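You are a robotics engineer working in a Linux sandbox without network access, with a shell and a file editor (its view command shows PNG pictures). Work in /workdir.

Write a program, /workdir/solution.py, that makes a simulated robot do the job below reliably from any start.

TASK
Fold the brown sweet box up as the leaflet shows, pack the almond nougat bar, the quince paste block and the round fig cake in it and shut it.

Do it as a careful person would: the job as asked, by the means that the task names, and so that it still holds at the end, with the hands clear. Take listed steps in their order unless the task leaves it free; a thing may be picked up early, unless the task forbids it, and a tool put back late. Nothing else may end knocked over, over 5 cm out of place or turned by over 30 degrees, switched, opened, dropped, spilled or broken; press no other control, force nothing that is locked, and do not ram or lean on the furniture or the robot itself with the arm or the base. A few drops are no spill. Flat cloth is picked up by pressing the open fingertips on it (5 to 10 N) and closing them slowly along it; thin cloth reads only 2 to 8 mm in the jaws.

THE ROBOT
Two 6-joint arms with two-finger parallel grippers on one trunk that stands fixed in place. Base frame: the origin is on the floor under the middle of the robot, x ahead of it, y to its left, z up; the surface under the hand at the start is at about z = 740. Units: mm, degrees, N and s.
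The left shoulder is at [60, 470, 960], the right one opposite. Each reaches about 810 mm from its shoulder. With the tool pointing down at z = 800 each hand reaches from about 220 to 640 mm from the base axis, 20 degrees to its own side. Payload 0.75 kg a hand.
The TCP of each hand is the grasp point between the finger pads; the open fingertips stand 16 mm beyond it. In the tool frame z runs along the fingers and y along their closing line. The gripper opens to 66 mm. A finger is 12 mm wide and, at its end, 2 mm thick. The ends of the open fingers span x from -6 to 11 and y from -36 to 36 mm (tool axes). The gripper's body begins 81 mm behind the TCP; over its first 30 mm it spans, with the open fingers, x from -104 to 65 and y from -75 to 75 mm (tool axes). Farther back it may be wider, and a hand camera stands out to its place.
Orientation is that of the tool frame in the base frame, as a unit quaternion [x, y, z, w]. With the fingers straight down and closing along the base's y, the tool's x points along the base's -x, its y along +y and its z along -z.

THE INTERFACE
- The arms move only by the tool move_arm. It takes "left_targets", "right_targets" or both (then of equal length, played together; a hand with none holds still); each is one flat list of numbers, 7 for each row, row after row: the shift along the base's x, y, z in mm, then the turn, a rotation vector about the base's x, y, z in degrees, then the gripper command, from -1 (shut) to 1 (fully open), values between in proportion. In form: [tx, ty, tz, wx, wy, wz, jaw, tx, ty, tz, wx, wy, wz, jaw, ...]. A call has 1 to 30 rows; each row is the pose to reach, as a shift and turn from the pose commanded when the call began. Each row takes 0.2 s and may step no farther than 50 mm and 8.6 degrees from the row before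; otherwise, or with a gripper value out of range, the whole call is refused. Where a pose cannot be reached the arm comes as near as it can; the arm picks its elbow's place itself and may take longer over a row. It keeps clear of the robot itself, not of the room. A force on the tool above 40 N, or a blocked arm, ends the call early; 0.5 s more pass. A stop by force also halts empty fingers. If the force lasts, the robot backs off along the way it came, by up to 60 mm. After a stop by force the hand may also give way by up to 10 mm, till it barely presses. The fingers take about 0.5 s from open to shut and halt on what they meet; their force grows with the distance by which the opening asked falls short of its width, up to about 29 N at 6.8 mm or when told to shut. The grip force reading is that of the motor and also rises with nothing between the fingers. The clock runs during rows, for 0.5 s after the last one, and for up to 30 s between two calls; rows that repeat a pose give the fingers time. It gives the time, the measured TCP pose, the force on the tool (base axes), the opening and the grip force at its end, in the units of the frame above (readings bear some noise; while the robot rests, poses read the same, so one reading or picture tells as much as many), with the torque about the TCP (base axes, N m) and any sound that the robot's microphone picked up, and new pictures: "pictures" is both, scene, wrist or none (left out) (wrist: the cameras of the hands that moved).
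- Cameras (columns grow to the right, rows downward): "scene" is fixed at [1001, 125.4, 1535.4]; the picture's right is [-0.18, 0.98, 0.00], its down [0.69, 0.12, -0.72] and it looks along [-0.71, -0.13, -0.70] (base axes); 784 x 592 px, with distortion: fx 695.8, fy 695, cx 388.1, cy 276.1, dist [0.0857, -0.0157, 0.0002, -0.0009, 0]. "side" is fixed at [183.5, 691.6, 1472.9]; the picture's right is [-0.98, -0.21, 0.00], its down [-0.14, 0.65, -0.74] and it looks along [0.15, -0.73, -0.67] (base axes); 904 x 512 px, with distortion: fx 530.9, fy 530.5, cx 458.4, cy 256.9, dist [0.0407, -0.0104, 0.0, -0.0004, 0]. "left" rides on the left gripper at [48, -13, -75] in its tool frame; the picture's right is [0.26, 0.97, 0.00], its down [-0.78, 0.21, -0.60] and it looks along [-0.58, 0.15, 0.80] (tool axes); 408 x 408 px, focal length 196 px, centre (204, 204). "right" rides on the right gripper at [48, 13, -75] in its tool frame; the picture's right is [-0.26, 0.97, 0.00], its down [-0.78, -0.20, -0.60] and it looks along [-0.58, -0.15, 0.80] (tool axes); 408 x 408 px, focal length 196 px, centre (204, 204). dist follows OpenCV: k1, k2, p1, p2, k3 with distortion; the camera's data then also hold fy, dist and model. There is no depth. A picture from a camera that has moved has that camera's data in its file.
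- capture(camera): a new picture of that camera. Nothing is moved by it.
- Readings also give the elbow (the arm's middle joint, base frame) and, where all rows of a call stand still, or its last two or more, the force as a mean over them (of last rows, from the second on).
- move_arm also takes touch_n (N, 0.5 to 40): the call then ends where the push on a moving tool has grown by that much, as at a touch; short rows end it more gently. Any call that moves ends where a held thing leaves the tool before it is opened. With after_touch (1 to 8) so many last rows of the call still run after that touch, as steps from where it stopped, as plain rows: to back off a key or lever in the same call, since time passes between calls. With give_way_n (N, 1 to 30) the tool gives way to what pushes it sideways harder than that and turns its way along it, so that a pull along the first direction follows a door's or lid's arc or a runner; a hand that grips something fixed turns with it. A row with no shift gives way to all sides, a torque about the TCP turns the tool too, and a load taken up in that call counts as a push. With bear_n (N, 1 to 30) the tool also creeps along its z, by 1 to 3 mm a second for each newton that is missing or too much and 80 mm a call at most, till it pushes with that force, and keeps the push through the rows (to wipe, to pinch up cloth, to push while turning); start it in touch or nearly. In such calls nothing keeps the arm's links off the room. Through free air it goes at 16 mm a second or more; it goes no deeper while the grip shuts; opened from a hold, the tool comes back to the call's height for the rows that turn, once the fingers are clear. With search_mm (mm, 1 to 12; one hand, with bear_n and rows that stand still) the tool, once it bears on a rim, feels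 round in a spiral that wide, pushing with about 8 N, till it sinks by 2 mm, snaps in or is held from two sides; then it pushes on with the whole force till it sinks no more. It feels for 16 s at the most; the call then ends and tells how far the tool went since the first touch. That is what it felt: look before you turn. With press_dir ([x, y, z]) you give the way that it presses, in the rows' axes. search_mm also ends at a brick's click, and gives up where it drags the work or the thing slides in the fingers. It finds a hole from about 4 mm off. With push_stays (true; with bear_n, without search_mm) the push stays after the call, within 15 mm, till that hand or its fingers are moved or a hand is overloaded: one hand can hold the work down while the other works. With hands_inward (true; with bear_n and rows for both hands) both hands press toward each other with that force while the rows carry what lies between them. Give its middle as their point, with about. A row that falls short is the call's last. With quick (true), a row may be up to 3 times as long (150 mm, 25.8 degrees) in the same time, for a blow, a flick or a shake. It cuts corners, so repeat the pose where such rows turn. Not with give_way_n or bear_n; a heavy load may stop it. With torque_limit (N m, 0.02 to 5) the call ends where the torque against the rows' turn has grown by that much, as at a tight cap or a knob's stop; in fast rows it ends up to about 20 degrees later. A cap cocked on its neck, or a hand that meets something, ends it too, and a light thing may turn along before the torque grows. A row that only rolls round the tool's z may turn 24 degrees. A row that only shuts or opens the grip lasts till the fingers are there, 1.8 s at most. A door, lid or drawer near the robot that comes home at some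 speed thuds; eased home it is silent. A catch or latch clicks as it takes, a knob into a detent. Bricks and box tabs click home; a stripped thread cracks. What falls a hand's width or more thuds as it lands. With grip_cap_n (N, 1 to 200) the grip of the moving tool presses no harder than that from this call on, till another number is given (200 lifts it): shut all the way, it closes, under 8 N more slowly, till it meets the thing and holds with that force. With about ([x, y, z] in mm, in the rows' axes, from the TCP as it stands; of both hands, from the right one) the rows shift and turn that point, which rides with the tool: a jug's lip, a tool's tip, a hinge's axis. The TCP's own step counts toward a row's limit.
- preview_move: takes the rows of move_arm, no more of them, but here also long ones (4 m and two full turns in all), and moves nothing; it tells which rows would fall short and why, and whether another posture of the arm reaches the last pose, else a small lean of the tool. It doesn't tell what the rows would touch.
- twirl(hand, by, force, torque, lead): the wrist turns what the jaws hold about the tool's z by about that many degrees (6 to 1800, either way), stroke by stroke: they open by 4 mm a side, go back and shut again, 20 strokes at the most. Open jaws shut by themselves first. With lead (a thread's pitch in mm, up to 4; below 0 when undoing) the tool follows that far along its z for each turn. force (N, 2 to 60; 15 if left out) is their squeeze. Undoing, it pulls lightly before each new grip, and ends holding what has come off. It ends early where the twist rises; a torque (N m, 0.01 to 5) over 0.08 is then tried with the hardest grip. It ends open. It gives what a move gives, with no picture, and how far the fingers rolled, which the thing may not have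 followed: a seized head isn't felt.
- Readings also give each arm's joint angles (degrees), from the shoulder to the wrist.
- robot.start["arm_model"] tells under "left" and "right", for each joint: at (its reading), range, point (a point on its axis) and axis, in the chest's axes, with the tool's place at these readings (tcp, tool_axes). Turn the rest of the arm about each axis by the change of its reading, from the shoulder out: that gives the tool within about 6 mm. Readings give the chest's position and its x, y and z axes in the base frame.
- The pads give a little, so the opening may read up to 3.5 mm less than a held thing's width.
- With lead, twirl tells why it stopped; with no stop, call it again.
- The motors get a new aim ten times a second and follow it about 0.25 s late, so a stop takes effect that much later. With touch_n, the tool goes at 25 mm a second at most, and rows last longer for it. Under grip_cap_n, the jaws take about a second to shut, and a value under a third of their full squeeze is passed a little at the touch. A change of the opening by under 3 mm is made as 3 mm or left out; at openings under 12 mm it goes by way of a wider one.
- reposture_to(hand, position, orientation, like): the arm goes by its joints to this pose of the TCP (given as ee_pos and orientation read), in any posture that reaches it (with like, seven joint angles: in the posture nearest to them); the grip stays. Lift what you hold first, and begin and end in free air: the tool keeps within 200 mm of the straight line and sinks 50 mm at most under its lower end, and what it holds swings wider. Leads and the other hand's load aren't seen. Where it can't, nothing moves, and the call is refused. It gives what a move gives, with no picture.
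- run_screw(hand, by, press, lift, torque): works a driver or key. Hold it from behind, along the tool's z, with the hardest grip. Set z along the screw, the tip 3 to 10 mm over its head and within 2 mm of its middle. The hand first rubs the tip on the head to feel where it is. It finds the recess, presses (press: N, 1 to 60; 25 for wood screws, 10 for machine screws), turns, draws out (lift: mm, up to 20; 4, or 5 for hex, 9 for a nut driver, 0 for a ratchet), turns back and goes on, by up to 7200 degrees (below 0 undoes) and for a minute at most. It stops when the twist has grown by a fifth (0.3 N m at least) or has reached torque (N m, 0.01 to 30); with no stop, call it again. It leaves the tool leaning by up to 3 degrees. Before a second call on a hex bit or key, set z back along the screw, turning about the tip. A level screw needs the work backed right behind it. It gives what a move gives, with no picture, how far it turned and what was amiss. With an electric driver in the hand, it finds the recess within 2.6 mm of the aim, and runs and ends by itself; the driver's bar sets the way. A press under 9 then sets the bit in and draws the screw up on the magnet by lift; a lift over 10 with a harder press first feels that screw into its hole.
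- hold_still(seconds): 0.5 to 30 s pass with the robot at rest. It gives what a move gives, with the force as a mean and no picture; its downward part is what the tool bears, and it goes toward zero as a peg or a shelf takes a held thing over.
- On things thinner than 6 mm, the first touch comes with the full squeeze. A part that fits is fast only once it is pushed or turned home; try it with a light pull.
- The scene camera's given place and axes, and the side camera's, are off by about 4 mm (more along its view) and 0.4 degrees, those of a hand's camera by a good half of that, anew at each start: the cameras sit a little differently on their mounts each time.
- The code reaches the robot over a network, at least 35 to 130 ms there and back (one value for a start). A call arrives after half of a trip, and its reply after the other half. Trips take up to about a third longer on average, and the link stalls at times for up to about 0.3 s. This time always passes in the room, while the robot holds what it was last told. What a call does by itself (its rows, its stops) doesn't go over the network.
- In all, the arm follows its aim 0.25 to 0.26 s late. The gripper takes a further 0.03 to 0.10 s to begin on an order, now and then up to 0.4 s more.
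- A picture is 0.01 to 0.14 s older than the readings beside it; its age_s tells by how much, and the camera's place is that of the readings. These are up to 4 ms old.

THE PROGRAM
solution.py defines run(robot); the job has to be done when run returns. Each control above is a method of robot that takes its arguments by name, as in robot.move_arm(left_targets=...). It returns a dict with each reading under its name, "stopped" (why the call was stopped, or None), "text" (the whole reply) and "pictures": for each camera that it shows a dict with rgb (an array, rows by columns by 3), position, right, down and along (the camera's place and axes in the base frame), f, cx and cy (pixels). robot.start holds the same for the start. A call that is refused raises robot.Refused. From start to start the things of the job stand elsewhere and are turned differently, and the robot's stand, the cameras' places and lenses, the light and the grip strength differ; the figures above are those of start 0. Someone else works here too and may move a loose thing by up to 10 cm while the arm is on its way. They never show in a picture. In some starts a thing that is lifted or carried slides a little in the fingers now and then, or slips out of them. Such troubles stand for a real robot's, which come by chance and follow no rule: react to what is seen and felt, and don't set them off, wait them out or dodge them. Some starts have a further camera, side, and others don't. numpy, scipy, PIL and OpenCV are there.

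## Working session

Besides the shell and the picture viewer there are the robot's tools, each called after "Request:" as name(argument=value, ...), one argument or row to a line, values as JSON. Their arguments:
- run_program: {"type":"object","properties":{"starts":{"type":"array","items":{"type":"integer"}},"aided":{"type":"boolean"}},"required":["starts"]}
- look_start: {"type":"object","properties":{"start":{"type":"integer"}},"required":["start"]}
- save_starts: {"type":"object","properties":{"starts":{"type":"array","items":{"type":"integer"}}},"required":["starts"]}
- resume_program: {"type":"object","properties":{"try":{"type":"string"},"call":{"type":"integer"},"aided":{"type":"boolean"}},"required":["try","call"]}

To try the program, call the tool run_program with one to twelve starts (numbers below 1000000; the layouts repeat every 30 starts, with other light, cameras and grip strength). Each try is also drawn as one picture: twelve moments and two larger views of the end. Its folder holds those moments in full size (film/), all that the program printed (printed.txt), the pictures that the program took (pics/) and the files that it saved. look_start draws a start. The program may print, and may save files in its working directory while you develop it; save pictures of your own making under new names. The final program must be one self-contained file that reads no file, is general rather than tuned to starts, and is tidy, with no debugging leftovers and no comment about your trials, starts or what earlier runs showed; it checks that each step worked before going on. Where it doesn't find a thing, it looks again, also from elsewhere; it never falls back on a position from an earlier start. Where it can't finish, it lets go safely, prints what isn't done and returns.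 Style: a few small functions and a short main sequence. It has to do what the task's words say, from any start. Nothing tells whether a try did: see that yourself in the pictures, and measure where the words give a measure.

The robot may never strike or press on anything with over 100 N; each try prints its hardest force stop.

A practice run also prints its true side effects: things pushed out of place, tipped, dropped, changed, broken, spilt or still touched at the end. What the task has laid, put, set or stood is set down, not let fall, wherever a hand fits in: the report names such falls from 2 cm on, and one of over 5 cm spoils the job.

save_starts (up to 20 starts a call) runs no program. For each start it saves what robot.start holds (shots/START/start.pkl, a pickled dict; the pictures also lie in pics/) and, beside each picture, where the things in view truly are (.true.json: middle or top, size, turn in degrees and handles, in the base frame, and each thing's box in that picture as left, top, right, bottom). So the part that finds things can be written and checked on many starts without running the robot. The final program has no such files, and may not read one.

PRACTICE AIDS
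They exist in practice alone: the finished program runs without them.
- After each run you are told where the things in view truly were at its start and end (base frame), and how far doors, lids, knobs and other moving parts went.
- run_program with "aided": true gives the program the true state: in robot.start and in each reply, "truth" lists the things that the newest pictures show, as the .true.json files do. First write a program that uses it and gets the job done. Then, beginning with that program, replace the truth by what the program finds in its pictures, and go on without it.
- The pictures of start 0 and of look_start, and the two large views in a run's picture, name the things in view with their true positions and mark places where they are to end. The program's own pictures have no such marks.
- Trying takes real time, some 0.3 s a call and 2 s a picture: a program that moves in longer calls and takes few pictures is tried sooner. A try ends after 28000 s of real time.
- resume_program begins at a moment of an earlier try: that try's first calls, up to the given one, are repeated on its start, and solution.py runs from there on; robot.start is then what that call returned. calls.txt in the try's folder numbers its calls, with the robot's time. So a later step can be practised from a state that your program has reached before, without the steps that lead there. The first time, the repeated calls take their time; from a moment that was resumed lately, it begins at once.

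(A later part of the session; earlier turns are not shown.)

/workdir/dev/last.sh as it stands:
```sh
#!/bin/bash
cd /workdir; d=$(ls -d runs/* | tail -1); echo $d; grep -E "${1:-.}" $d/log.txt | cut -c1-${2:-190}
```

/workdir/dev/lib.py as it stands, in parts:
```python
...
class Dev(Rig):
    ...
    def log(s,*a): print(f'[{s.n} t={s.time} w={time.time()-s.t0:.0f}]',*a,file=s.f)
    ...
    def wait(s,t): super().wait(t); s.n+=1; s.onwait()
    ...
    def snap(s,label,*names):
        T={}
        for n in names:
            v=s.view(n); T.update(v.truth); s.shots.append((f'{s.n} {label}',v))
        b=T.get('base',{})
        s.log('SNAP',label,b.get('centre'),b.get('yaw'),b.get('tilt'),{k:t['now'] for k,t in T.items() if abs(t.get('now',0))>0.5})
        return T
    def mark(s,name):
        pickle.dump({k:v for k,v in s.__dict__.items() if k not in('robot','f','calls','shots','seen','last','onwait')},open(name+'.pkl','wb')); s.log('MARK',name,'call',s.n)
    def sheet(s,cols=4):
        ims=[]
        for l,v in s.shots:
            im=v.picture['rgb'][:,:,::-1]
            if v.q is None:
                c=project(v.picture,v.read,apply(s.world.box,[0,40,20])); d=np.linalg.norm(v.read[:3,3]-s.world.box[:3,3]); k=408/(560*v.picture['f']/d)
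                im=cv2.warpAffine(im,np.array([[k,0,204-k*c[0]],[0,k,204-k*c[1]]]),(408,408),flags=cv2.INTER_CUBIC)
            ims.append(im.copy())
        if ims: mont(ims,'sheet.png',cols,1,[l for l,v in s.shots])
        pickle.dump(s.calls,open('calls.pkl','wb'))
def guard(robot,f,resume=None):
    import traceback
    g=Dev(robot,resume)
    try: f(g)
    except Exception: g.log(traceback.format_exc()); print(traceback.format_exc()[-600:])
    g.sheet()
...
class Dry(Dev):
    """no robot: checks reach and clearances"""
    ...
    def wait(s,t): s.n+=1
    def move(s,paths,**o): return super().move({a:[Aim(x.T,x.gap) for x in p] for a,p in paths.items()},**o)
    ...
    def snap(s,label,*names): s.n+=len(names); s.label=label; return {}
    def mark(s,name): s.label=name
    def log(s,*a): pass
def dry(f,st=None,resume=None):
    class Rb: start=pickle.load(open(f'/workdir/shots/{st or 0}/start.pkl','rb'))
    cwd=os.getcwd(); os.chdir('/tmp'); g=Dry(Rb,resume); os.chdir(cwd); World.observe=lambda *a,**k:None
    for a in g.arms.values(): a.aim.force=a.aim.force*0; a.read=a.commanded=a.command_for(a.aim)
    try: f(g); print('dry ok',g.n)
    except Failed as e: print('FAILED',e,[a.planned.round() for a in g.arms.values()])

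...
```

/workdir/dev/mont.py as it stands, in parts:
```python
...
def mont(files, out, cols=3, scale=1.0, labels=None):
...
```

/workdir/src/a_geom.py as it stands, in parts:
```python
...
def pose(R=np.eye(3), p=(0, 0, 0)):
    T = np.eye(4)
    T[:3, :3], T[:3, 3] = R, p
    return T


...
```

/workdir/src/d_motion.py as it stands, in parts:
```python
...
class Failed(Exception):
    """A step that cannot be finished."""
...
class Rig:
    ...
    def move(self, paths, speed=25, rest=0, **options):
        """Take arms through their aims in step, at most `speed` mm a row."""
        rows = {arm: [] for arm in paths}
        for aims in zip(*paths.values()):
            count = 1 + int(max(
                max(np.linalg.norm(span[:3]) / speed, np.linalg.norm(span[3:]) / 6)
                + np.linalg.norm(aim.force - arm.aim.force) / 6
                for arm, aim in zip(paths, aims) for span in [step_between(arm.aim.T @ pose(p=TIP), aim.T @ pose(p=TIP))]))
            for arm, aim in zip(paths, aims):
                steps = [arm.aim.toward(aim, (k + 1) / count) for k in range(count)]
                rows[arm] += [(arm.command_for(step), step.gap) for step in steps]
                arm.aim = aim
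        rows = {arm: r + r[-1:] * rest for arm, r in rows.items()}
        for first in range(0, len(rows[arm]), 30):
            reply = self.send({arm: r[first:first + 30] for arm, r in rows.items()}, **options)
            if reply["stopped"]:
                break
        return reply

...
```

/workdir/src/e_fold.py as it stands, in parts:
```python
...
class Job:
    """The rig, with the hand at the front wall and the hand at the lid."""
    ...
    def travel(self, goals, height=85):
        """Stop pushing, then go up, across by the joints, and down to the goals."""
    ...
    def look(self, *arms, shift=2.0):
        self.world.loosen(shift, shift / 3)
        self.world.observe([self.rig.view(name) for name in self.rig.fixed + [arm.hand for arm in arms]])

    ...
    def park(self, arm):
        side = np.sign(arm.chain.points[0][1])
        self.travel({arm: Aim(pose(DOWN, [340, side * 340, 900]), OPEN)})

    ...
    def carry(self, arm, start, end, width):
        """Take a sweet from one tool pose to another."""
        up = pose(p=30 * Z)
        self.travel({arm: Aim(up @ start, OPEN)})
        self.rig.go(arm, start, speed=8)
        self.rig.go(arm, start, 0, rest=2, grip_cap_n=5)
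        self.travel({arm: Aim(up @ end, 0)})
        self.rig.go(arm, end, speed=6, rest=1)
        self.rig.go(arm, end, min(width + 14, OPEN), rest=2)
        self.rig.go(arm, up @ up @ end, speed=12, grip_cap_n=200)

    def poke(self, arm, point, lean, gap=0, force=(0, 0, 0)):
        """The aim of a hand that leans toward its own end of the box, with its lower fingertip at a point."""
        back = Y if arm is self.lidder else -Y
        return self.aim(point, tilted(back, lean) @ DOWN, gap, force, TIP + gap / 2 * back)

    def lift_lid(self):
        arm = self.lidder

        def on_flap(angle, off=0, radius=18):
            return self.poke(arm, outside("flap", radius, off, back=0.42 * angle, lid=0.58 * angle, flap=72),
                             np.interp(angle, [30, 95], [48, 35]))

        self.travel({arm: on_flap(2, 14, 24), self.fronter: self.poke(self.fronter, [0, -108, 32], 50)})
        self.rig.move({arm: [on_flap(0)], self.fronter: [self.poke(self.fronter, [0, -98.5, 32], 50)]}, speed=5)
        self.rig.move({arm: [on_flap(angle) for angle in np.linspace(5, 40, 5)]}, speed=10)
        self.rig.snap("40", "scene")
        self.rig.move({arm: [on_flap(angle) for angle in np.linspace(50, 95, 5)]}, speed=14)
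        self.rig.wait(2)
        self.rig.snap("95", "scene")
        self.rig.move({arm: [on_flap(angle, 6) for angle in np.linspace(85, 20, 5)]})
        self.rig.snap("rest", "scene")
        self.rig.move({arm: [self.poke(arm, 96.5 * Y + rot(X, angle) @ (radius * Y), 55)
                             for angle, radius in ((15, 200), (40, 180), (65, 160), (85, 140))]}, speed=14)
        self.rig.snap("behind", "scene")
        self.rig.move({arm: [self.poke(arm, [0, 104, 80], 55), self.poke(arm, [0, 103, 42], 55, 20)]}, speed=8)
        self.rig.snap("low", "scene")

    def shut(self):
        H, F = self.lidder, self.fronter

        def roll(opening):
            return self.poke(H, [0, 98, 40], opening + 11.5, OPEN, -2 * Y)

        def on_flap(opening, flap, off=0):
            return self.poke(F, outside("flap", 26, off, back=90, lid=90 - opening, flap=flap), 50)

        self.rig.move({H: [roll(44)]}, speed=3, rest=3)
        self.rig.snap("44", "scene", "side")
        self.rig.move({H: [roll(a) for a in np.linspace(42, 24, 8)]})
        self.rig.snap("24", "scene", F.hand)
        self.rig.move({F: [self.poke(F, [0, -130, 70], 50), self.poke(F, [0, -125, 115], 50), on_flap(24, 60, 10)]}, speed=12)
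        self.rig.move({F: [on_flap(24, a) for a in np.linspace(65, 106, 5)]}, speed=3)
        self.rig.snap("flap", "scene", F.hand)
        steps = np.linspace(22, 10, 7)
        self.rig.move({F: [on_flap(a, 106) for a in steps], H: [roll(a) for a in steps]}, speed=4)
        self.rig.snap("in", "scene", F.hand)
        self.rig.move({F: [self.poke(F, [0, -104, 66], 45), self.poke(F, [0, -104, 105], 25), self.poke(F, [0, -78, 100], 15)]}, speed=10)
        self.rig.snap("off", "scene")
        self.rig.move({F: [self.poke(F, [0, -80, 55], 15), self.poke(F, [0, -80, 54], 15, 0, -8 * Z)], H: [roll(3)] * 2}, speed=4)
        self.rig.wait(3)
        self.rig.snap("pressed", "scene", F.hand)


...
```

Request:
resume_program(
  try="033_start19",
  call=279,
  aided=true,
)

```text
start 19: the program ran to its end; ended at 686 s after 63 calls; force stops 0; side effects: fig cake on the floor; nougat bar was dropped, not set down; fig cake was dropped, not set down; picture: runs/034_start19/film.png
truly, at the start (base frame, mm): brown sweet box middle [404.0, -196.0, 741.0], turned -3.0 degrees; almond nougat bar middle [308.0, -535.0, 750.0], turned -124.0 degrees; brown sweet box inside top [404.0, -194.0, 743.0], turned -3.0 degrees; quince paste block middle [447.0, -585.0, 751.0], turned -19.0 degrees; round fig cake middle [399.0, 275.0, 751.0], turned 48.0 degrees; brown sweet box left lid wing middle [307.0, 54.0, 741.0], turned to 0.0 degrees (shut 90.0, open 0.0); brown sweet box left back ear middle [292.0, -68.0, 741.0], turned to 0.0 degrees (shut 90.0, open 0.0); brown sweet box lid middle [415.0, 45.0, 741.0], turned to 0.0 degrees (shut 90.0, open 0.0); brown sweet box back wall middle [409.0, -72.0, 741.0], turned to -0.0 degrees (shut 90.0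, open 0.0); brown sweet box left side middle [286.0, -190.0, 741.0], turned to 0.0 degrees (shut 90.0, open 0.0); brown sweet box lid flap middle [420.0, 159.0, 741.0], turned to 0.0 degrees (shut 90.0, open 0.0); brown sweet box right lid wing middle [523.0, 44.0, 741.0], turned to 0.0 degrees (shut 90.0, open 0.0); brown sweet box right back ear middle [527.0, -79.0, 741.0], turned to 0.0 degrees (shut 90.0, open 0.0); brown sweet box inner wall middle [395.0, -378.0, 741.0], turned to -0.0 degrees (shut 90.0, open 0.0); brown sweet box wall top middle [396.0, -349.0, 741.0], turned to -0.0 degrees (shut 90.0, open 0.0); brown sweet box front wall middle [398.0, -319.0, 741.0], turned to -0.0 degrees (shut 90.0, open 0.0)
truly, at the end (base frame, mm): brown sweet box middle [345.0, 157.0, 741.0], turned 4.0 degrees; almond nougat bar middle [434.0, -415.0, 750.0], turned -142.0 degrees; brown sweet box inside top [345.0, 158.0, 743.0], turned 4.0 degrees; quince paste block middle [405.0, -65.0, 751.0], turned 2.0 degrees; brown sweet box lid middle [329.0, 397.0, 753.0], turned to 5.2 degrees (shut 90.0, open 0.0); brown sweet box right lid wing middle [417.0, 404.0, 774.0], turned to 86.6 degrees (shut 90.0, open 0.0); brown sweet box left lid wing middle [241.0, 392.0, 774.0], turned to 87.7 degrees (shut 90.0, open 0.0); brown sweet box right back ear middle [402.0, 261.0, 769.0], turned to 76.4 degrees (shut 90.0, open 0.0); brown sweet box back wall middle [337.0, 280.0, 742.0], turned to 1.1 degrees (shut 90.0, open 0.0); brown sweet box left back ear middle [275.0, 253.0, 769.0], turned to 75.1 degrees (shut 90.0, open 0.0); brown sweet box lid flap middle [322.0, 494.0, 784.0], turned to 66.0 degrees (shut 90.0, open 0.0); brown sweet box right side middle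 [437.0, 163.0, 768.0], turned to 88.8 degrees (shut 90.0, open 0.0); brown sweet box left side middle [254.0, 150.0, 768.0], turned to 88.8 degrees (shut 90.0, open 0.0); brown sweet box wall top middle [352.0, 63.0, 795.0], turned to 81.0 degrees (shut 90.0, open 0.0); brown sweet box inner wall middle [352.0, 67.0, 769.0], turned to 98.1 degrees (shut 90.0, open 0.0); brown sweet box front wall middle [352.0, 60.0, 768.0], turned to 89.5 degrees (shut 90.0, open 0.0)
truly, parts that move: brown sweet box left lid wing turns from 90 (shut) to 0 (open) degrees: 0 at the start, 0 to 153.6 on the way, 87.7 at the end; brown sweet box left back ear turns from 90 (shut) to 0 (open) degrees: 0 at the start, 0 to 89.5 on the way, 75.1 at the end; brown sweet box lid turns from 90 (shut) to 0 (open) degrees: 0 at the start, 0 to 43.3 on the way, 5.2 at the end; brown sweet box back wall turns from 90 (shut) to 0 (open) degrees: -0 at the start, -0 to 88.2 on the way, 1.1 at the end; brown sweet box left side turns from 90 (shut) to 0 (open) degrees: 0 at the start, 0 to 89.9 on the way, 88.8 at the end; brown sweet box lid flap turns from 90 (shut) to 0 (open) degrees: 0 at the start, -3.4 to 118.2 on the way, 66 at the end; brown sweet box right lid wing turns from 90 (shut) to 0 (open) degrees: 0 at the start, 0 to 152.8 on the way, 86.6 at the end; brown sweet box right back ear turns from 90 (shut) to 0 (open) degrees: 0 at the start, 0 to 89.5 on the way, 76.4 at the end
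```

```bash
cd /workdir && bash dev/last.sh "SNAP|LOOK|MARK|\[(284|294|30[3-9]|31|32|33).*  [lr] |Error|Fail|stop|heard" 230 | sed "s/'//g; s/\.0,/,/g; s/\(earF.\|front\|inner\|earBL\)\(: \|=\)[-0-9.\/?]*,\? \?//g; s/ t=[^]]*\]//"
```

```text
runs/034_start19
[284   r 3 tip [ -80.6 -491.9    3.2] miss [-2.2 -0.2  0.4] w 41.4 3.4 F [0.7 0.7 2. ]  
[285   r 30 tip [  67.9 -303.2  100.9] miss [0. 0. 0.] w 22.4 0.1 F [ 0.  -0.4 -0.1] stopped in row 16 (right hand): the held thing left the tool; the commanded pose is now the measured one [heard: thud]
[291 SNAP bar [347, 151, 741.0] 4.0 0 {top: 80.4, lid: 5.1, wingR: 86.7, wingL: 87.7, earBR: 76.4, back: 1.4, sideR: 88.8, flap: 66.0}
[294   r 4 tip [  56.5 -544.6    1.1] miss [-2.1 -2.9 -1.8] w 64.6 0.0 F [ 0.3 -0.5  1.5]  
[300 SNAP quince [347, 151, 741.0] 4.0 0 {top: 80.4, lid: 5.1, wingR: 86.7, wingL: 87.7, earBR: 76.4, back: 1.4, flap: 66, sideR: 88.8}
[303 LOOK box [373.3 -45.1   3.2] err [ 26.7 163.4  -1. ] top=85/80.4 back=0/1.4 lid=0/5.1 flap=67/66.0 sideR=91/88.8 earBR=75/76.4 wingR=89/86.7 sideL=90/88.8 
[303 MARK packed call 303
[304   l 18 tip [ -2.8 355.2  21. ] miss [-2.8  1.3 -5. ] w 0.0 25.8 F [-2.  -0.6  1.8]  
[304   r 18 tip [  -1.  -107.5   32.8] miss [-1.   0.5  0.8] w 0.0 25.9 F [-2.  -0.7  2.8]  
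[305   l 4 tip [ -1.9 340.2  12.3] miss [-1.9  0.7 -4.3] w 0.0 25.4 F [-1.6  0.2  1.9]  
[305   r 4 tip [  0.4 -98.8  31.9] miss [ 0.4 -0.3 -0.1] w 0.0 25.7 F [-2.7 -1.4  1.7]  
[306   l 18 tip [ -1.6 280.7 146.4] miss [-1.6 -1.3 -3.8] w 0.0 25.9 F [ 0.5  0.4 -2.4]  
[307 SNAP 40 [347, 151, 741.0] 4.0 0 {earBR: 76.4, back: 1.4, sideR: 88.8, sideL: 88.8, wingR: 86.7, lid: 5.1, top: 80.4, wingL: 87.7, flap: 66.0}
[308   l 15 tip [ -0.8 103.  218.5] miss [-0.8 -1.  -3.3] w 0.0 26.4 F [-2.4  2.4 -0.8]  
[310 SNAP 95 [347, 151, 741.0] 4.0 0 {top: 80.4, sideR: 88.8, sideL: 88.8, earBR: 76.4, back: 1.4, wingR: 86.7, lid: 5.1, wingL: 87.7}
[311   l 14 tip [ -1.1 326.9  84.3] miss [-1.1 -0.9 -4.3] w 0.0 25.5 F [-0.7 -0.3  1.3]  
[312 SNAP rest [347, 151, 741.0] 4.0 0 {earBR: 76.4, back: 1.4, lid: 5.1, wingR: 86.7, wingL: 87.7, sideR: 88.8, sideL: 88.8, flap: 66, top: 80.4, }
[313   l 21 tip [ -2.7 108.5 134.8] miss [-2.7 -0.2 -4.6] w 0.0 25.5 F [-1.7  1.7  0.9]  
[314 SNAP behind [347, 151, 741.0] 4.0 0 {top: 80.4, sideR: 88.8, sideL: 88.8, earBR: 76.4, back: 1.4, lid: 5.1, wingR: 86.7, wingL: 87.7}
[315   l 12 tip [ 1.  86.7 63.9] miss [  1.  -10.6  13.7] w 18.6 0.1 F [-4.   2.  14.8]  
[316 SNAP low [348, 148, 757.0] 5.0 9 {top: 80.4, sideR: 88.8, sideL: 88.8, earBR: 76.4, back: 1.1, lid: 5.2, wingR: 86.6, wingL: 87.7}
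[316 MARK lifted call 316
[317   l 12 tip [ 1.3 71.2 83.4] miss [ 1.3 -8.1 16.2] w 65.0 0.0 F [-1.   2.3  6.7]  
[319 SNAP 44 [348, 147, 761.0] 5.0 12 {top: 81, sideR: 88.8, sideL: 88.8, earBR: 76.4, back: 1.5, lid: 5.2, wingR: 86.6, wingL: 87.7}
[320   l 8 tip [ 1.8 57.4 74.1] miss [  1.8 -13.7  15. ] w 65.0 0.0 F [-1.4  1.7 11. ]  
[322 SNAP 24 [348, 145, 769.0] 5.0 17 {top: 81, sideR: 88.8, sideL: 88.8, earBR: 76.4, back: 1.6, lid: 5.2, wingR: 86.6, wingL: 87.7}
[323   r 12 tip [ -1.3 -99.2 119.4] miss [-1.3 -0.7 -2. ] w 0.0 25.6 F [-2.3 -1.3  0.7]  
[324   r 13 tip [ -0.1 -75.9 100.7] miss [-0.1 -0.1 -1.2] w 0.0 26.2 F [-3.7 -1.7  0.6]  
[326 SNAP flap [348, 145, 769.0] 5.0 17 {top: 81, sideR: 88.8, sideL: 88.8, earBR: 76.4, back: 1.6, lid: 5.2, wingR: 86.6, wingL: 87.7}
[327   r 14 tip [ -2.5 -82.   56.7] miss [-2.5  0.5 -2.1] w 0.0 25.5 F [-1.4 -0.2  1.2]  
[327   l 14 tip [ 1.3 54.  67.3] miss [  1.3 -13.3  15.2] w 65.4 0.0 F [-1.   1.4 11.6]  
[329 SNAP in [348, 145, 767.0] 5.0 15 {top: 81, sideR: 88.8, sideL: 88.8, earBR: 76.4, back: 1.6, lid: 5.2, wingR: 86.6, wingL: 87.7}
[330   r 10 tip [ -0.6 -78.7  98.6] miss [-0.6 -0.7 -1.4] w 0.0 26.3 F [-3.  -2.8  0.7]  
[331 SNAP off [348, 145, 767.0] 5.0 15 {top: 81, sideR: 88.8, sideL: 88.8, earBR: 76.4, back: 1.6, lid: 5.2, wingR: 86.6, wingL: 87.7}
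[332   r 14 tip [ -3.7 -82.4  45.9] miss [-3.7 -2.4 -8.1] w 0.0 25.6 F [-0.5 -0.2  1.3]  
[332   l 14 tip [ 1.7 52.8 63.3] miss [  1.7 -13.2  15. ] w 65.4 0.1 F [-1.3  2.  13.1]  
[335 SNAP pressed [348, 146, 766.0] 5.0 15 {top: 81, sideR: 88.8, sideL: 88.8, earBR: 76.4, back: 1.6, lid: 5.2, wingR: 86.6, wingL: 87.7}
[335 MARK shut call 335
[336   l 6 tip [-0.5 81.2 66.6] miss [-0.5  0.2 -4.7] w 66.1 0.0 F [ 2.9 -2.8 -1.3]  
[337 SNAP H off [345, 157, 741.0] 4.0 0 {top: 81, sideR: 88.8, sideL: 88.8, earBR: 76.4, back: 1.1, lid: 5.2, wingR: 86.6, wingL: 87.7}
[338   l 18 tip [-17.  388.  139.5] miss [-3.   1.4 -2.8] w 66.1 0.1 F [ 3.2 -2.6 -0.4]  
[339   r 16 tip [ -51.6 -291.4  143.6] miss [0.7 0.9 0.9] w 66.1 0.0 F [3.2 1.5 0.1]  
[342 SNAP end [345, 157, 741.0] 4.0 0 {lid: 5.2, wingR: 86.6, wingL: 87.7, earBR: 76.4, back: 1.1, flap: 66, sideR: 88.8, sideL: 88.8, top: 81, }
```

View /workdir/runs/034_start19/sheet.png

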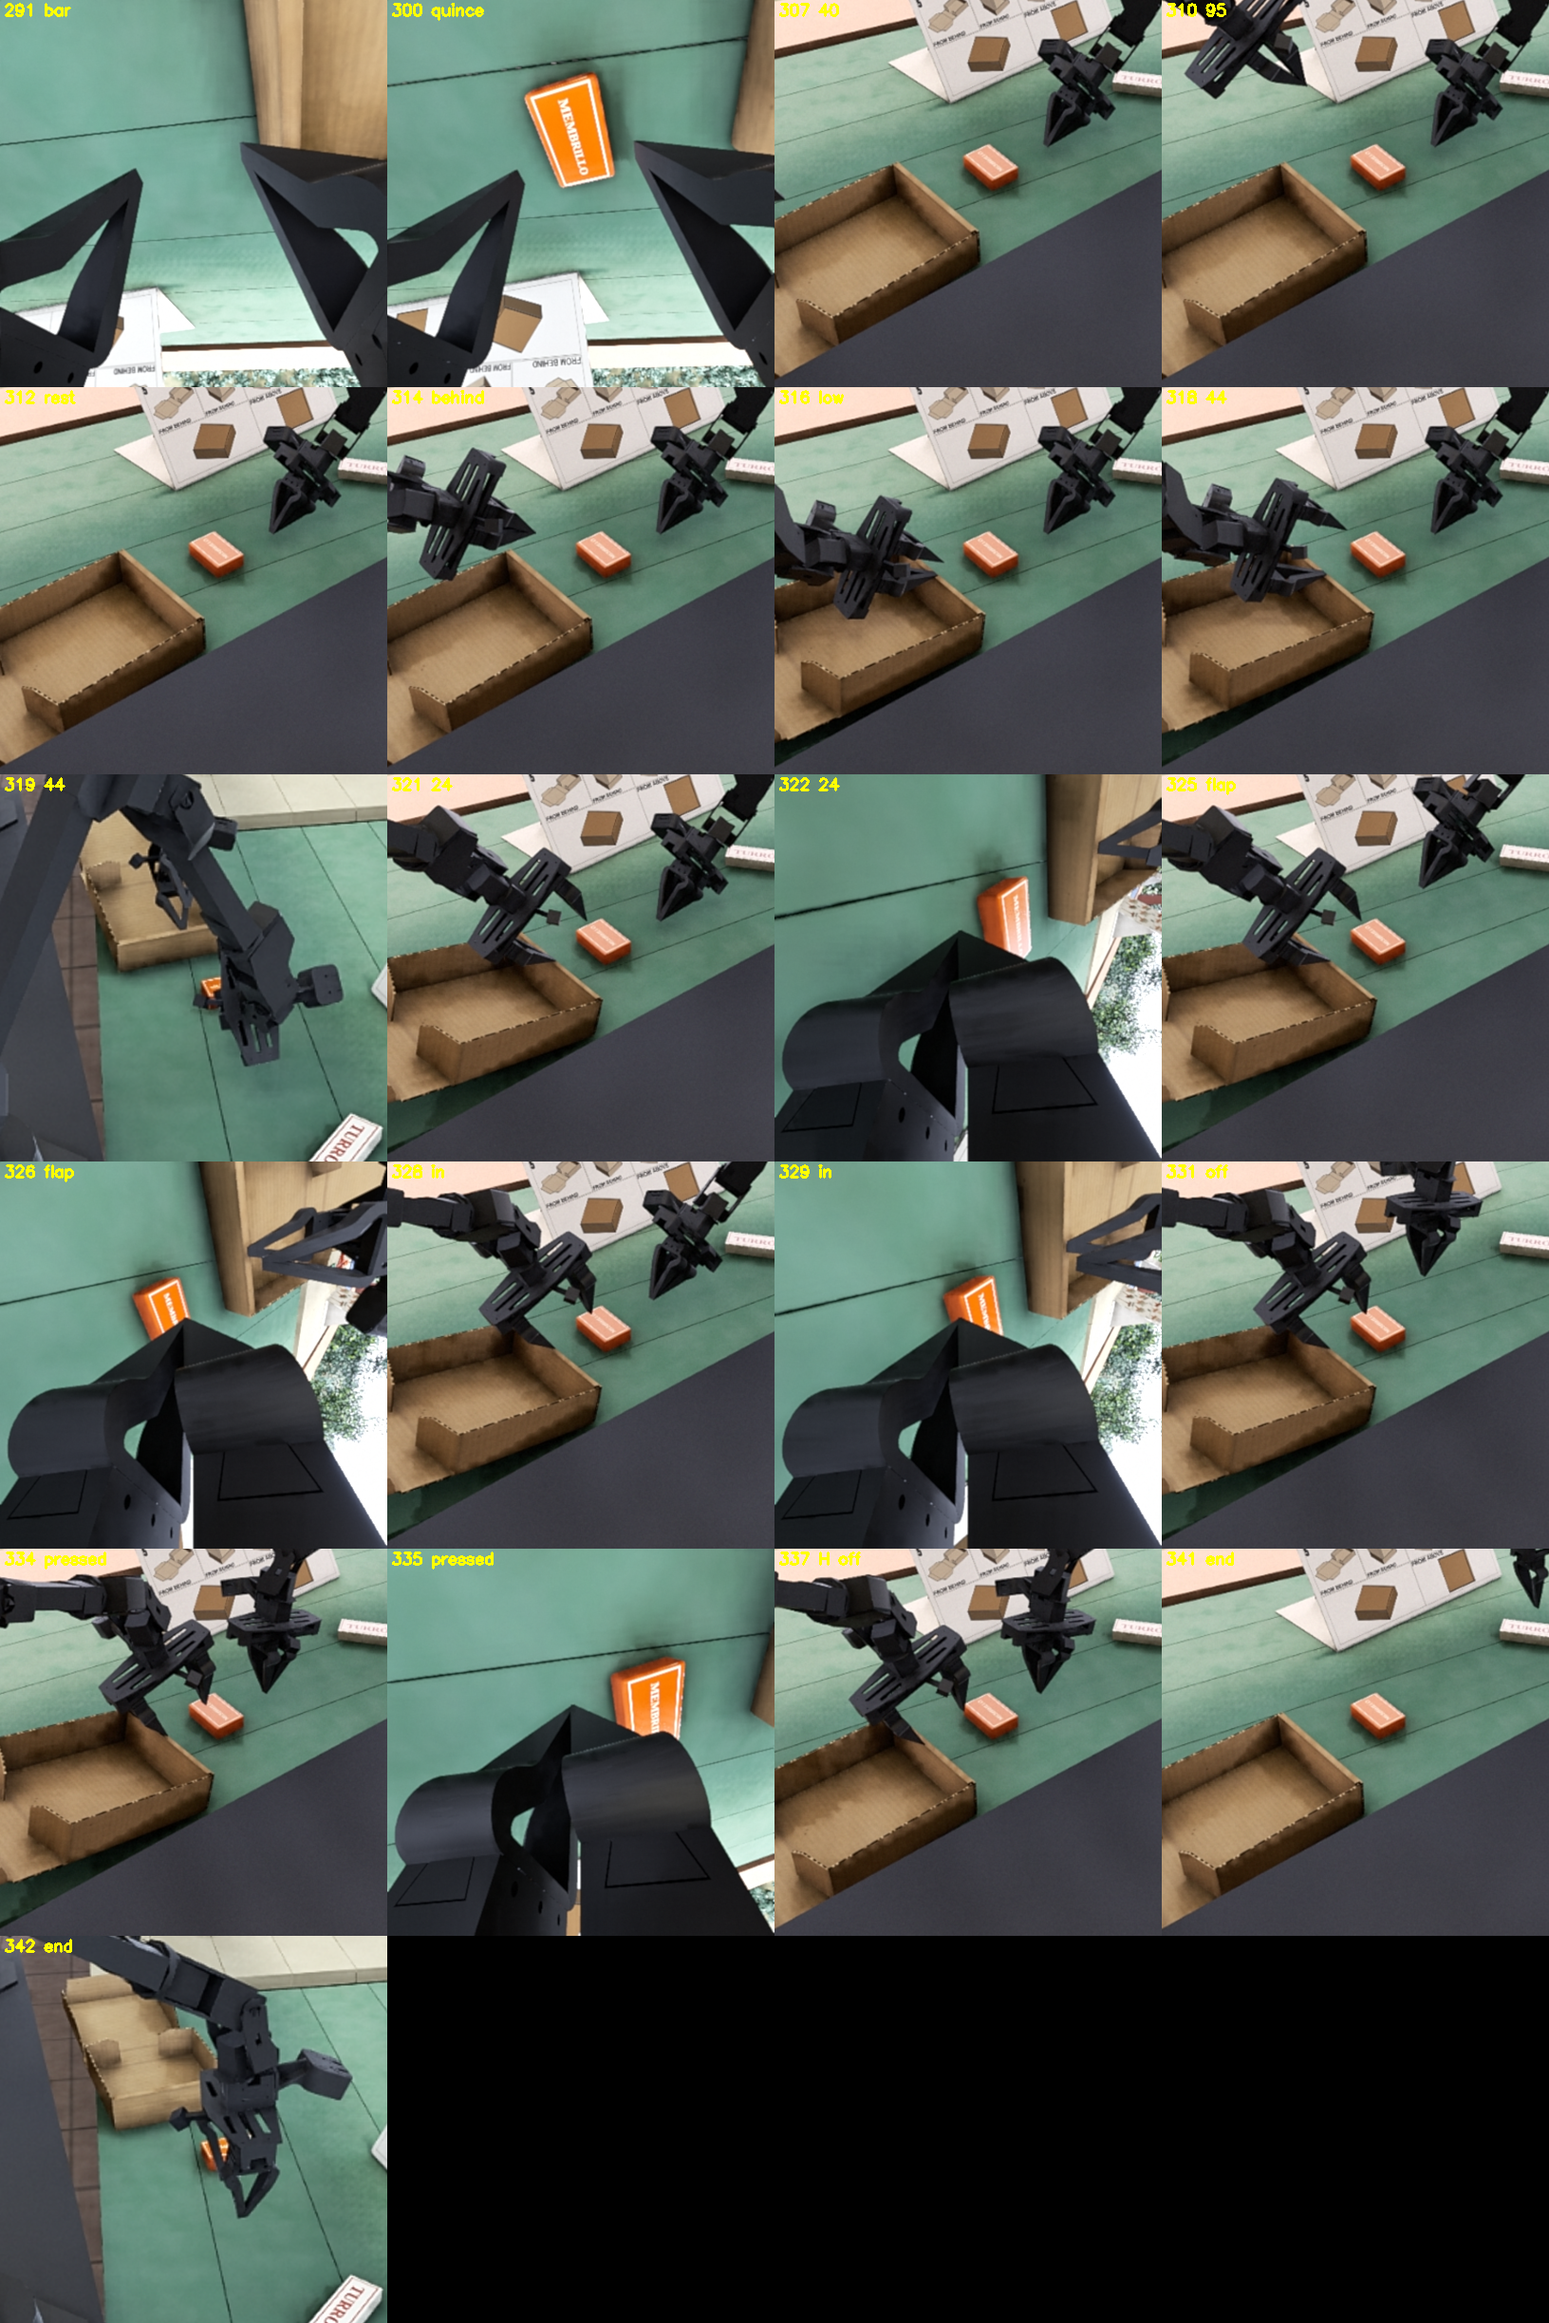

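```bash
cd /workdir
python - <<'E'
s=open('src/d_motion.py').read()
s=s.replace('''            if reply["stopped"]:
                break
''','''            if reply["stopped"]:
                raise Failed(reply["stopped"])
''')
open('src/d_motion.py','w').write(s)
s=open('src/e_fold.py').read()
s=s.replace("rest=2, grip_cap_n=5)","rest=6, grip_cap_n=10)")
open('src/e_fold.py','w').write(s)
s=open('dev/lib.py').read()
s=s.replace("mont(ims,'sheet.png',cols,1,","mont(ims,'sheet.png',cols if len(ims)<13 else 6,1 if len(ims)<13 else .7,")
open('dev/lib.py','w').write(s)
E
cat dev/mont.py
```

```text
import cv2, numpy as np, sys
def mont(files, out, cols=3, scale=1.0, labels=None):
    ims=[cv2.imread(f) if isinstance(f,str) else f for f in files]
    ims=[cv2.resize(i,None,fx=scale,fy=scale,interpolation=cv2.INTER_AREA if scale<1 else cv2.INTER_CUBIC) for i in ims]
    h=max(i.shape[0] for i in ims); w=max(i.shape[1] for i in ims)
    rows=(len(ims)+cols-1)//cols
    M=np.zeros((rows*h,cols*w,3),np.uint8)
    for k,i in enumerate(ims):
        y,x=(k//cols)*h,(k%cols)*w
        M[y:y+i.shape[0],x:x+i.shape[1]]=i
        if labels: cv2.putText(M,str(labels[k]),(x+4,y+16),0,0.55,(0,255,255),2)
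    cv2.imwrite(out,M)
```

Request:
resume_program(
  try="033_start19",
  call=279,
  aided=true,
)

```text
start 19: the program ran to its end; ended at 598 s after 16 calls; force stops 0; side effects: fig cake on the floor; fig cake was dropped, not set down; round fig cake was let fall 72 cm into its place; picture: runs/035_start19/film.png
truly, at the start (base frame, mm): brown sweet box middle [404.0, -196.0, 741.0], turned -3.0 degrees; almond nougat bar middle [308.0, -535.0, 750.0], turned -124.0 degrees; brown sweet box inside top [404.0, -194.0, 743.0], turned -3.0 degrees; quince paste block middle [447.0, -585.0, 751.0], turned -19.0 degrees; round fig cake middle [399.0, 275.0, 751.0], turned 48.0 degrees; brown sweet box left lid wing middle [307.0, 54.0, 741.0], turned to 0.0 degrees (shut 90.0, open 0.0); brown sweet box left back ear middle [292.0, -68.0, 741.0], turned to 0.0 degrees (shut 90.0, open 0.0); brown sweet box lid middle [415.0, 45.0, 741.0], turned to 0.0 degrees (shut 90.0, open 0.0); brown sweet box back wall middle [409.0, -72.0, 741.0], turned to -0.0 degrees (shut 90.0, open 0.0); brown sweet box left side middle [286.0, -190.0, 741.0], turned to 0.0 degrees (shut 90.0, open 0.0); brown sweet box lid flap middle [420.0, 159.0, 741.0], turned to 0.0 degrees (shut 90.0, open 0.0); brown sweet box right lid wing middle [523.0, 44.0, 741.0], turned to 0.0 degrees (shut 90.0, open 0.0); brown sweet box right back ear middle [527.0, -79.0, 741.0], turned to 0.0 degrees (shut 90.0, open 0.0); brown sweet box inner wall middle [395.0, -378.0, 741.0], turned to -0.0 degrees (shut 90.0, open 0.0); brown sweet box wall top middle [396.0, -349.0, 741.0], turned to -0.0 degrees (shut 90.0, open 0.0); brown sweet box front wall middle [398.0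, -319.0, 741.0], turned to -0.0 degrees (shut 90.0, open 0.0)
truly, at the end (base frame, mm): brown sweet box middle [372.0, -43.0, 741.0], turned 1.0 degrees; almond nougat bar middle [371.0, 6.0, 753.0], turned -179.0 degrees; brown sweet box inside top [372.0, -42.0, 743.0], turned 1.0 degrees; quince paste block middle [451.0, -590.0, 751.0], turned -19.0 degrees; brown sweet box lid flap middle [365.0, 297.0, 770.0], turned to 66.2 degrees (shut 90.0, open 0.0); brown sweet box left lid wing middle [279.0, 199.0, 766.0], turned to 87.8 degrees (shut 90.0, open 0.0); brown sweet box lid middle [367.0, 198.0, 745.0], turned to 2.4 degrees (shut 90.0, open 0.0); brown sweet box right lid wing middle [455.0, 202.0, 766.0], turned to 86.7 degrees (shut 90.0, open 0.0); brown sweet box back wall middle [369.0, 80.0, 741.0], turned to 0.0 degrees (shut 90.0, open 0.0); brown sweet box left back ear middle [306.0, 56.0, 769.0], turned to 75.9 degrees (shut 90.0, open 0.0); brown sweet box right back ear middle [433.0, 58.0, 769.0], turned to 77.2 degrees (shut 90.0, open 0.0); sweet box leaflet middle [720.0, -313.0, 873.0], turned -84.0 degrees; brown sweet box wall top middle [373.0, -137.0, 795.0], turned to 76.0 degrees (shut 90.0, open 0.0); brown sweet box front wall middle [374.0, -140.0, 768.0], turned to 89.7 degrees (shut 90.0, open 0.0); brown sweet box left side middle [279.0, -45.0, 768.0], turned to 88.6 degrees (shut 90.0, open 0.0); brown sweet box inner wall middle [373.0, -133.0, 770.0], turned to 103.0 degrees (shut 90.0, open 0.0)
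truly, parts that move: brown sweet box left lid wing turns from 90 (shut) to 0 (open) degrees: 0 at the start, 0 to 87.8 on the way, 87.8 at the end; brown sweet box left back ear turns from 90 (shut) to 0 (open) degrees: 0 at the start, 0 to 75.9 on the way, 75.9 at the end; brown sweet box lid turns from 90 (shut) to 0 (open) degrees: 0 at the start, 0 to 2.4 on the way, 2.4 at the end; brown sweet box back wall turns from 90 (shut) to 0 (open) degrees: -0 at the start, -0 to -0 on the way, 0 at the end; brown sweet box left side turns from 90 (shut) to 0 (open) degrees: 0 at the start, 0 to 88.6 on the way, 88.6 at the end; brown sweet box lid flap turns from 90 (shut) to 0 (open) degrees: 0 at the start, 0 to 66.2 on the way, 66.2 at the end; brown sweet box right lid wing turns from 90 (shut) to 0 (open) degrees: 0 at the start, 0 to 86.7 on the way, 86.7 at the end; brown sweet box right back ear turns from 90 (shut) to 0 (open) degrees: 0 at the start, 0 to 77.2 on the way, 77.2 at the end
line 9, in main
    j.carry(F,on(449,-585,-19),inside(35,-20,0),48); g.snap('quince','right')
    ~~~~~~~^^^^^^^^^^^^^^^^^^^^^^^^^^^^^^^^^^^^^^^^
  File "/workdir/src/e_fold.py", line 223, in carry
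    self.travel({arm: Aim(up @ end, 0)})
    ~~~~~~~~~~~^^^^^^^^^^^^^^^^^^^^^^^^^
  File "/workdir/src/e_fold.py", line 47, in travel
    return self.rig.move(paths)
           ~~~~~~~~~~~~~^^^^^^^
  File "/workdir/src/d_motion.py", line 113, in move
    raise Failed(reply["stopped"])
lib.Failed: stopped in row 8 (right hand): the held thing left the tool; the commanded pose is now the measured one
```

```bash
cd /workdir && bash dev/last.sh "SNAP|LOOK|MARK|\[(284|285|29[345]).*  [lr] |Error|Fail|stop|heard" 230 | sed "s/'//g; s/\.0,/,/g; s/\(earF.\|front\|inner\|earBL\)\(: \|=\)[-0-9.\/?]*,\? \?//g; s/ t=[^]]*\]//"
```

```text
runs/035_start19
[284   r 7 tip [ -80.9 -492.5    2.6] miss [-2.5 -0.8 -0.2] w 41.0 8.4 F [1.4 0.4 2.8]  
[285   r 30 tip [15.9  8.7 85.8] miss [ 18.3 -39.3  50.3] w 41.0 7.9 F [-4.4 -3.6 -0.3]  
[290 SNAP bar [372, -43, 741.0] 1.0 0 {earBR: 77.2, sideL: 88.6, sideR: 88.5, flap: 66.2, top: 76, lid: 2.4, wingL: 87.8, wingR: 86.7}
[293   r 4 tip [  56.3 -544.3    4.1] miss [-2.3 -2.5  1.3] w 65.0 0.0 F [ 1.2 -1.2  1.3]  
[294   r 7 tip [  54.7 -543.1    1.9] miss [-3.9 -1.4 -1. ] w 46.7 8.0 F [-0.4 -0.2  1.2]  
[295   r 30 tip [  83.3 -487.5   85.2] miss [0. 0. 0.] w 27.7 0.1 F [0.  0.2 0.1] stopped in row 8 (right hand): the held thing left the tool; the commanded pose is now the measured one 
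    raise Failed(reply["stopped"])
lib.Failed: stopped in row 8 (right hand): the held thing left the tool; the commanded pose is now the measured one
```

```bash
cd /workdir && cat > solution.py <<'E'
import sys; sys.path.insert(0,'/workdir/dev')
from lib import *
def main(g):
    j=Job(g); F,H=j.fronter,j.lidder
    on=lambda x,y,yaw,z=0: pose(rot(Z,yaw)@DOWN,[x,y,TABLE+19+z])
    j.park(H); B=g.world.box
    inside=lambda x,y,yaw: B@pose(rot(Z,yaw)@DOWN,[x,y,20.5])
    for name,p,to,w in(('almond nougat bar',(310,-535,56),(0,48,0),42),('quince paste block',(449,-585,-19),(35,-20,0),48)):
        for k in range(4):
            try: j.carry(F,on(*p),inside(*to),w); break
            except Failed as e:
                g.log('Failed',e); j.travel({F:Aim(on(*p,80),OPEN)}); t=g.snap('slip','scene','right')[name]; p=(t['centre'][0]+2,t['centre'][1],(t['yaw']+90)%180-90)
    j.look(F); g.mark('packed')
    j.lift_lid(); g.mark('lifted')
    j.shut(); g.mark('shut')
    g.move({H:[j.poke(H,[0,112,60],20,OPEN)]},speed=5); g.snap('H off','scene'); j.park(H); j.park(F); g.wait(5)
    g.snap('end','scene','side')
P='/workdir/runs/033_start19/slid3.pkl'
def run(robot): guard(robot,main,P)
if __name__=='__main__': Dry.verbose=0; dry(main,19,P)
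E
python solution.py
```

```text
dry ok 339
```

Request:
resume_program(
  try="033_start19",
  call=279,
  aided=true,
)

```text
start 19: the program ran to its end; ended at 679 s after 60 calls; force stops 0; side effects: fig cake on the floor; fig cake was dropped, not set down; round fig cake was let fall 72 cm into its place; picture: runs/036_start19/film.png
truly, at the start (base frame, mm): brown sweet box middle [404.0, -196.0, 741.0], turned -3.0 degrees; almond nougat bar middle [308.0, -535.0, 750.0], turned -124.0 degrees; brown sweet box inside top [404.0, -194.0, 743.0], turned -3.0 degrees; quince paste block middle [447.0, -585.0, 751.0], turned -19.0 degrees; round fig cake middle [399.0, 275.0, 751.0], turned 48.0 degrees; brown sweet box left lid wing middle [307.0, 54.0, 741.0], turned to 0.0 degrees (shut 90.0, open 0.0); brown sweet box left back ear middle [292.0, -68.0, 741.0], turned to 0.0 degrees (shut 90.0, open 0.0); brown sweet box lid middle [415.0, 45.0, 741.0], turned to 0.0 degrees (shut 90.0, open 0.0); brown sweet box back wall middle [409.0, -72.0, 741.0], turned to -0.0 degrees (shut 90.0, open 0.0); brown sweet box left side middle [286.0, -190.0, 741.0], turned to 0.0 degrees (shut 90.0, open 0.0); brown sweet box lid flap middle [420.0, 159.0, 741.0], turned to 0.0 degrees (shut 90.0, open 0.0); brown sweet box right lid wing middle [523.0, 44.0, 741.0], turned to 0.0 degrees (shut 90.0, open 0.0); brown sweet box right back ear middle [527.0, -79.0, 741.0], turned to 0.0 degrees (shut 90.0, open 0.0); brown sweet box inner wall middle [395.0, -378.0, 741.0], turned to -0.0 degrees (shut 90.0, open 0.0); brown sweet box wall top middle [396.0, -349.0, 741.0], turned to -0.0 degrees (shut 90.0, open 0.0); brown sweet box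 front wall middle [398.0, -319.0, 741.0], turned to -0.0 degrees (shut 90.0, open 0.0)
truly, at the end (base frame, mm): brown sweet box middle [372.0, -43.0, 741.0], turned 1.0 degrees; almond nougat bar middle [371.0, 6.0, 753.0], turned -179.0 degrees; brown sweet box inside top [372.0, -42.0, 743.0], turned 1.0 degrees; quince paste block middle [409.0, -61.0, 754.0], turned 2.0 degrees; brown sweet box lid flap middle [365.0, 295.0, 780.0], turned to 66.6 degrees (shut 90.0, open 0.0); brown sweet box left lid wing middle [279.0, 197.0, 771.0], turned to 87.8 degrees (shut 90.0, open 0.0); brown sweet box lid middle [367.0, 198.0, 750.0], turned to 5.4 degrees (shut 90.0, open 0.0); brown sweet box right lid wing middle [455.0, 201.0, 771.0], turned to 86.7 degrees (shut 90.0, open 0.0); brown sweet box wall top middle [373.0, -137.0, 795.0], turned to 76.0 degrees (shut 90.0, open 0.0); brown sweet box front wall middle [374.0, -140.0, 768.0], turned to 89.7 degrees (shut 90.0, open 0.0); brown sweet box inner wall middle [373.0, -133.0, 770.0], turned to 103.0 degrees (shut 90.0, open 0.0); brown sweet box back wall middle [369.0, 80.0, 741.0], turned to 0.0 degrees (shut 90.0, open 0.0); brown sweet box left back ear middle [306.0, 56.0, 769.0], turned to 76.4 degrees (shut 90.0, open 0.0); brown sweet box left side middle [279.0, -45.0, 768.0], turned to 88.4 degrees (shut 90.0, open 0.0); brown sweet box right back ear middle [433.0, 58.0, 769.0], turned to 77.4 degrees (shut 90.0, open 0.0); brown sweet box right side middle [464.0, -41.0, 768.0], turned to 88.4 degrees (shut 90.0, open 0.0)
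truly, parts that move: brown sweet box left lid wing turns from 90 (shut) to 0 (open) degrees: 0 at the start, 0 to 87.8 on the way, 87.8 at the end; brown sweet box left back ear turns from 90 (shut) to 0 (open) degrees: 0 at the start, 0 to 76.4 on the way, 76.4 at the end; brown sweet box lid turns from 90 (shut) to 0 (open) degrees: 0 at the start, 0 to 25 on the way, 5.4 at the end; brown sweet box back wall turns from 90 (shut) to 0 (open) degrees: -0 at the start, -0 to 16.6 on the way, 0 at the end; brown sweet box left side turns from 90 (shut) to 0 (open) degrees: 0 at the start, 0 to 88.6 on the way, 88.4 at the end; brown sweet box lid flap turns from 90 (shut) to 0 (open) degrees: 0 at the start, 0 to 66.6 on the way, 66.6 at the end; brown sweet box right lid wing turns from 90 (shut) to 0 (open) degrees: 0 at the start, 0 to 86.7 on the way, 86.7 at the end; brown sweet box right back ear turns from 90 (shut) to 0 (open) degrees: 0 at the start, 0 to 77.4 on the way, 77.4 at the end
```

```bash
cd /workdir && bash dev/last.sh "SNAP|LOOK|MARK|Error|Fail|stop|heard" 230 | sed "s/'//g; s/\.0,/,/g; s/\(earF.\|front\|inner\|earBL\)\(: \|=\)[-0-9.\/?]*,\? \?//g; s/ t=[^]]*\]//"
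```

```text
runs/036_start19
[300 LOOK box [376.7 -44.1   1. ] err [ 5.2 -0.9 -0.1] top=85/76.0 lid=0/2.4 flap=68/66.2 sideR=91/88.5 earBR=75/77.2 wingR=89/86.7 sideL=90/88.6 wi
[300 MARK packed call 300
[304 SNAP 40 [372, -43, 741.0] 1.0 0 {flap: 66.2, top: 76, lid: 25, wingR: 86.7, sideR: 88.5, wingL: 87.8, sideL: 88.4, earBR: 77.2, back: 16.6}
[307 SNAP 95 [372, -43, 741.0] 1.0 0 {top: 76, sideR: 88.4, sideL: 88.4, earBR: 77.4, wingR: 86.7, wingL: 87.8, lid: 5.3, flap: 66.6}
[309 SNAP rest [372, -43, 741.0] 1.0 0 {top: 76, flap: 66.6, lid: 5.3, sideR: 88.4, wingR: 86.7, sideL: 88.4, wingL: 87.8, earBR: 77.4, }
[311 SNAP behind [372, -43, 741.0] 1.0 0 {top: 76, earBR: 77.4, sideR: 88.4, sideL: 88.4, lid: 5.3, wingR: 86.7, wingL: 87.8, flap: 66.6}
[313 SNAP low [372, -43, 741.0] 1.0 0 {top: 76, earBR: 77.4, lid: 5.3, sideR: 88.4, sideL: 88.4, wingR: 86.7, wingL: 87.8, flap: 66.6}
[313 MARK lifted call 313
[316 SNAP 44 [372, -43, 741.0] 1.0 0 {top: 76, earBR: 77.4, sideR: 88.4, sideL: 88.4, lid: 5.3, wingR: 86.7, wingL: 87.8, flap: 66.6}
[319 SNAP 24 [372, -43, 741.0] 1.0 0 {top: 76, earBR: 77.4, sideR: 88.4, sideL: 88.4, lid: 5.4, wingR: 86.7, wingL: 87.8, flap: 66.6}
[323 SNAP flap [372, -43, 741.0] 1.0 0 {top: 76, earBR: 77.4, sideR: 88.4, sideL: 88.4, lid: 5.4, wingR: 86.7, wingL: 87.8, flap: 66.6}
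[326 SNAP in [372, -43, 741.0] 1.0 0 {top: 76, earBR: 77.4, sideR: 88.4, sideL: 88.4, lid: 5.4, wingR: 86.7, wingL: 87.8, flap: 66.6}
[328 SNAP off [372, -43, 741.0] 1.0 0 {top: 76, earBR: 77.4, sideR: 88.4, sideL: 88.4, lid: 5.4, wingR: 86.7, wingL: 87.8, flap: 66.6}
[332 SNAP pressed [372, -43, 741.0] 1.0 0 {top: 76, earBR: 77.4, sideR: 88.4, sideL: 88.4, lid: 5.4, wingR: 86.7, wingL: 87.8, flap: 66.6}
[332 MARK shut call 332
[334 SNAP H off [372, -43, 741.0] 1.0 0 {top: 76, earBR: 77.4, sideL: 88.4, sideR: 88.4, lid: 5.4, wingR: 86.7, wingL: 87.8, flap: 66.6}
[339 SNAP end [372, -43, 741.0] 1.0 0 {flap: 66.6, wingL: 87.8, lid: 5.4, wingR: 86.7, top: 76, sideL: 88.4, earBR: 77.4, sideR: 88.4}
```

```bash
cd /workdir
python - <<'E'
s=open('src/e_fold.py').read()
i=s.index('    def lift_lid(');k=s.index('    def shut(')
s=s[:i]+'''    def lift_lid(self):
        arm = self.lidder

        def at(angle, radius, lean, push=0):
            return self.poke(arm, 96.5 * Y + rot(X, angle) @ (radius * Y), lean, 0, -push * Y)

        self.travel({arm: at(3, 256, 44), self.fronter: self.poke(self.fronter, [0, -108, 32], 50)})
        self.rig.move({arm: [at(0.3, 246, 45)], self.fronter: [self.poke(self.fronter, [0, -98.5, 32], 50)]}, speed=5)
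        self.rig.move({arm: [at(0.2, 233, 45, 2)]}, speed=4)
        self.rig.snap("under", arm.hand)
        self.rig.move({arm: [at(4, 230, 54, 2), at(9, 223, 63, 1), at(14, 210, 70)]}, speed=5)
        self.rig.snap("14", arm.hand)
        self.rig.move({arm: [at(angle, np.interp(angle, [20, 85], [195, 140]), np.interp(angle, [55, 85], [70, 55]))
                             for angle in np.linspace(20, 85, 6)]}, speed=12)
        self.rig.snap("behind", "scene")
        self.rig.move({arm: [self.poke(arm, [0, 104, 80], 55), self.poke(arm, [0, 103, 42], 55, 20)]}, speed=8)
        self.rig.snap("low", "scene")

'''+s[k:]
open('src/e_fold.py','w').write(s)
E
cat > dev/ev.sh <<'E'
#!/bin/bash
# usage: ev.sh [extra grep pattern] [folds to hide] [width]
bash /workdir/dev/last.sh "LOOK|SNAP|MARK|RES|Error|Fail|reach|heard|stop${1:+|$1}" 400 | sed "s/'//g; s/\.0,/,/g; s/\(${2:-earF.\|front\|inner\|earBL}\)\(: \|=\)[-0-9.\/?]*,\? \?//g; s/ t=[^]]*\]//" | cut -c1-${3:-200}
E
cat > solution.py <<'E'
import sys; sys.path.insert(0,'/workdir/dev')
from lib import *
def main(g):
    j=Job(g); F,H=j.fronter,j.lidder
    j.lift_lid(); g.mark('lifted')
    j.shut(); g.mark('shut')
    g.move({H:[j.poke(H,[0,112,60],20,OPEN)]},speed=5); g.snap('H off','scene'); j.park(H); j.park(F); g.wait(5)
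    g.snap('end','scene','side')
P='/workdir/runs/036_start19/packed.pkl'
def run(robot): guard(robot,main,P)
if __name__=='__main__': Dry.verbose=0; dry(main,19,P)
E
python solution.py
```

```text
dry ok 336
```

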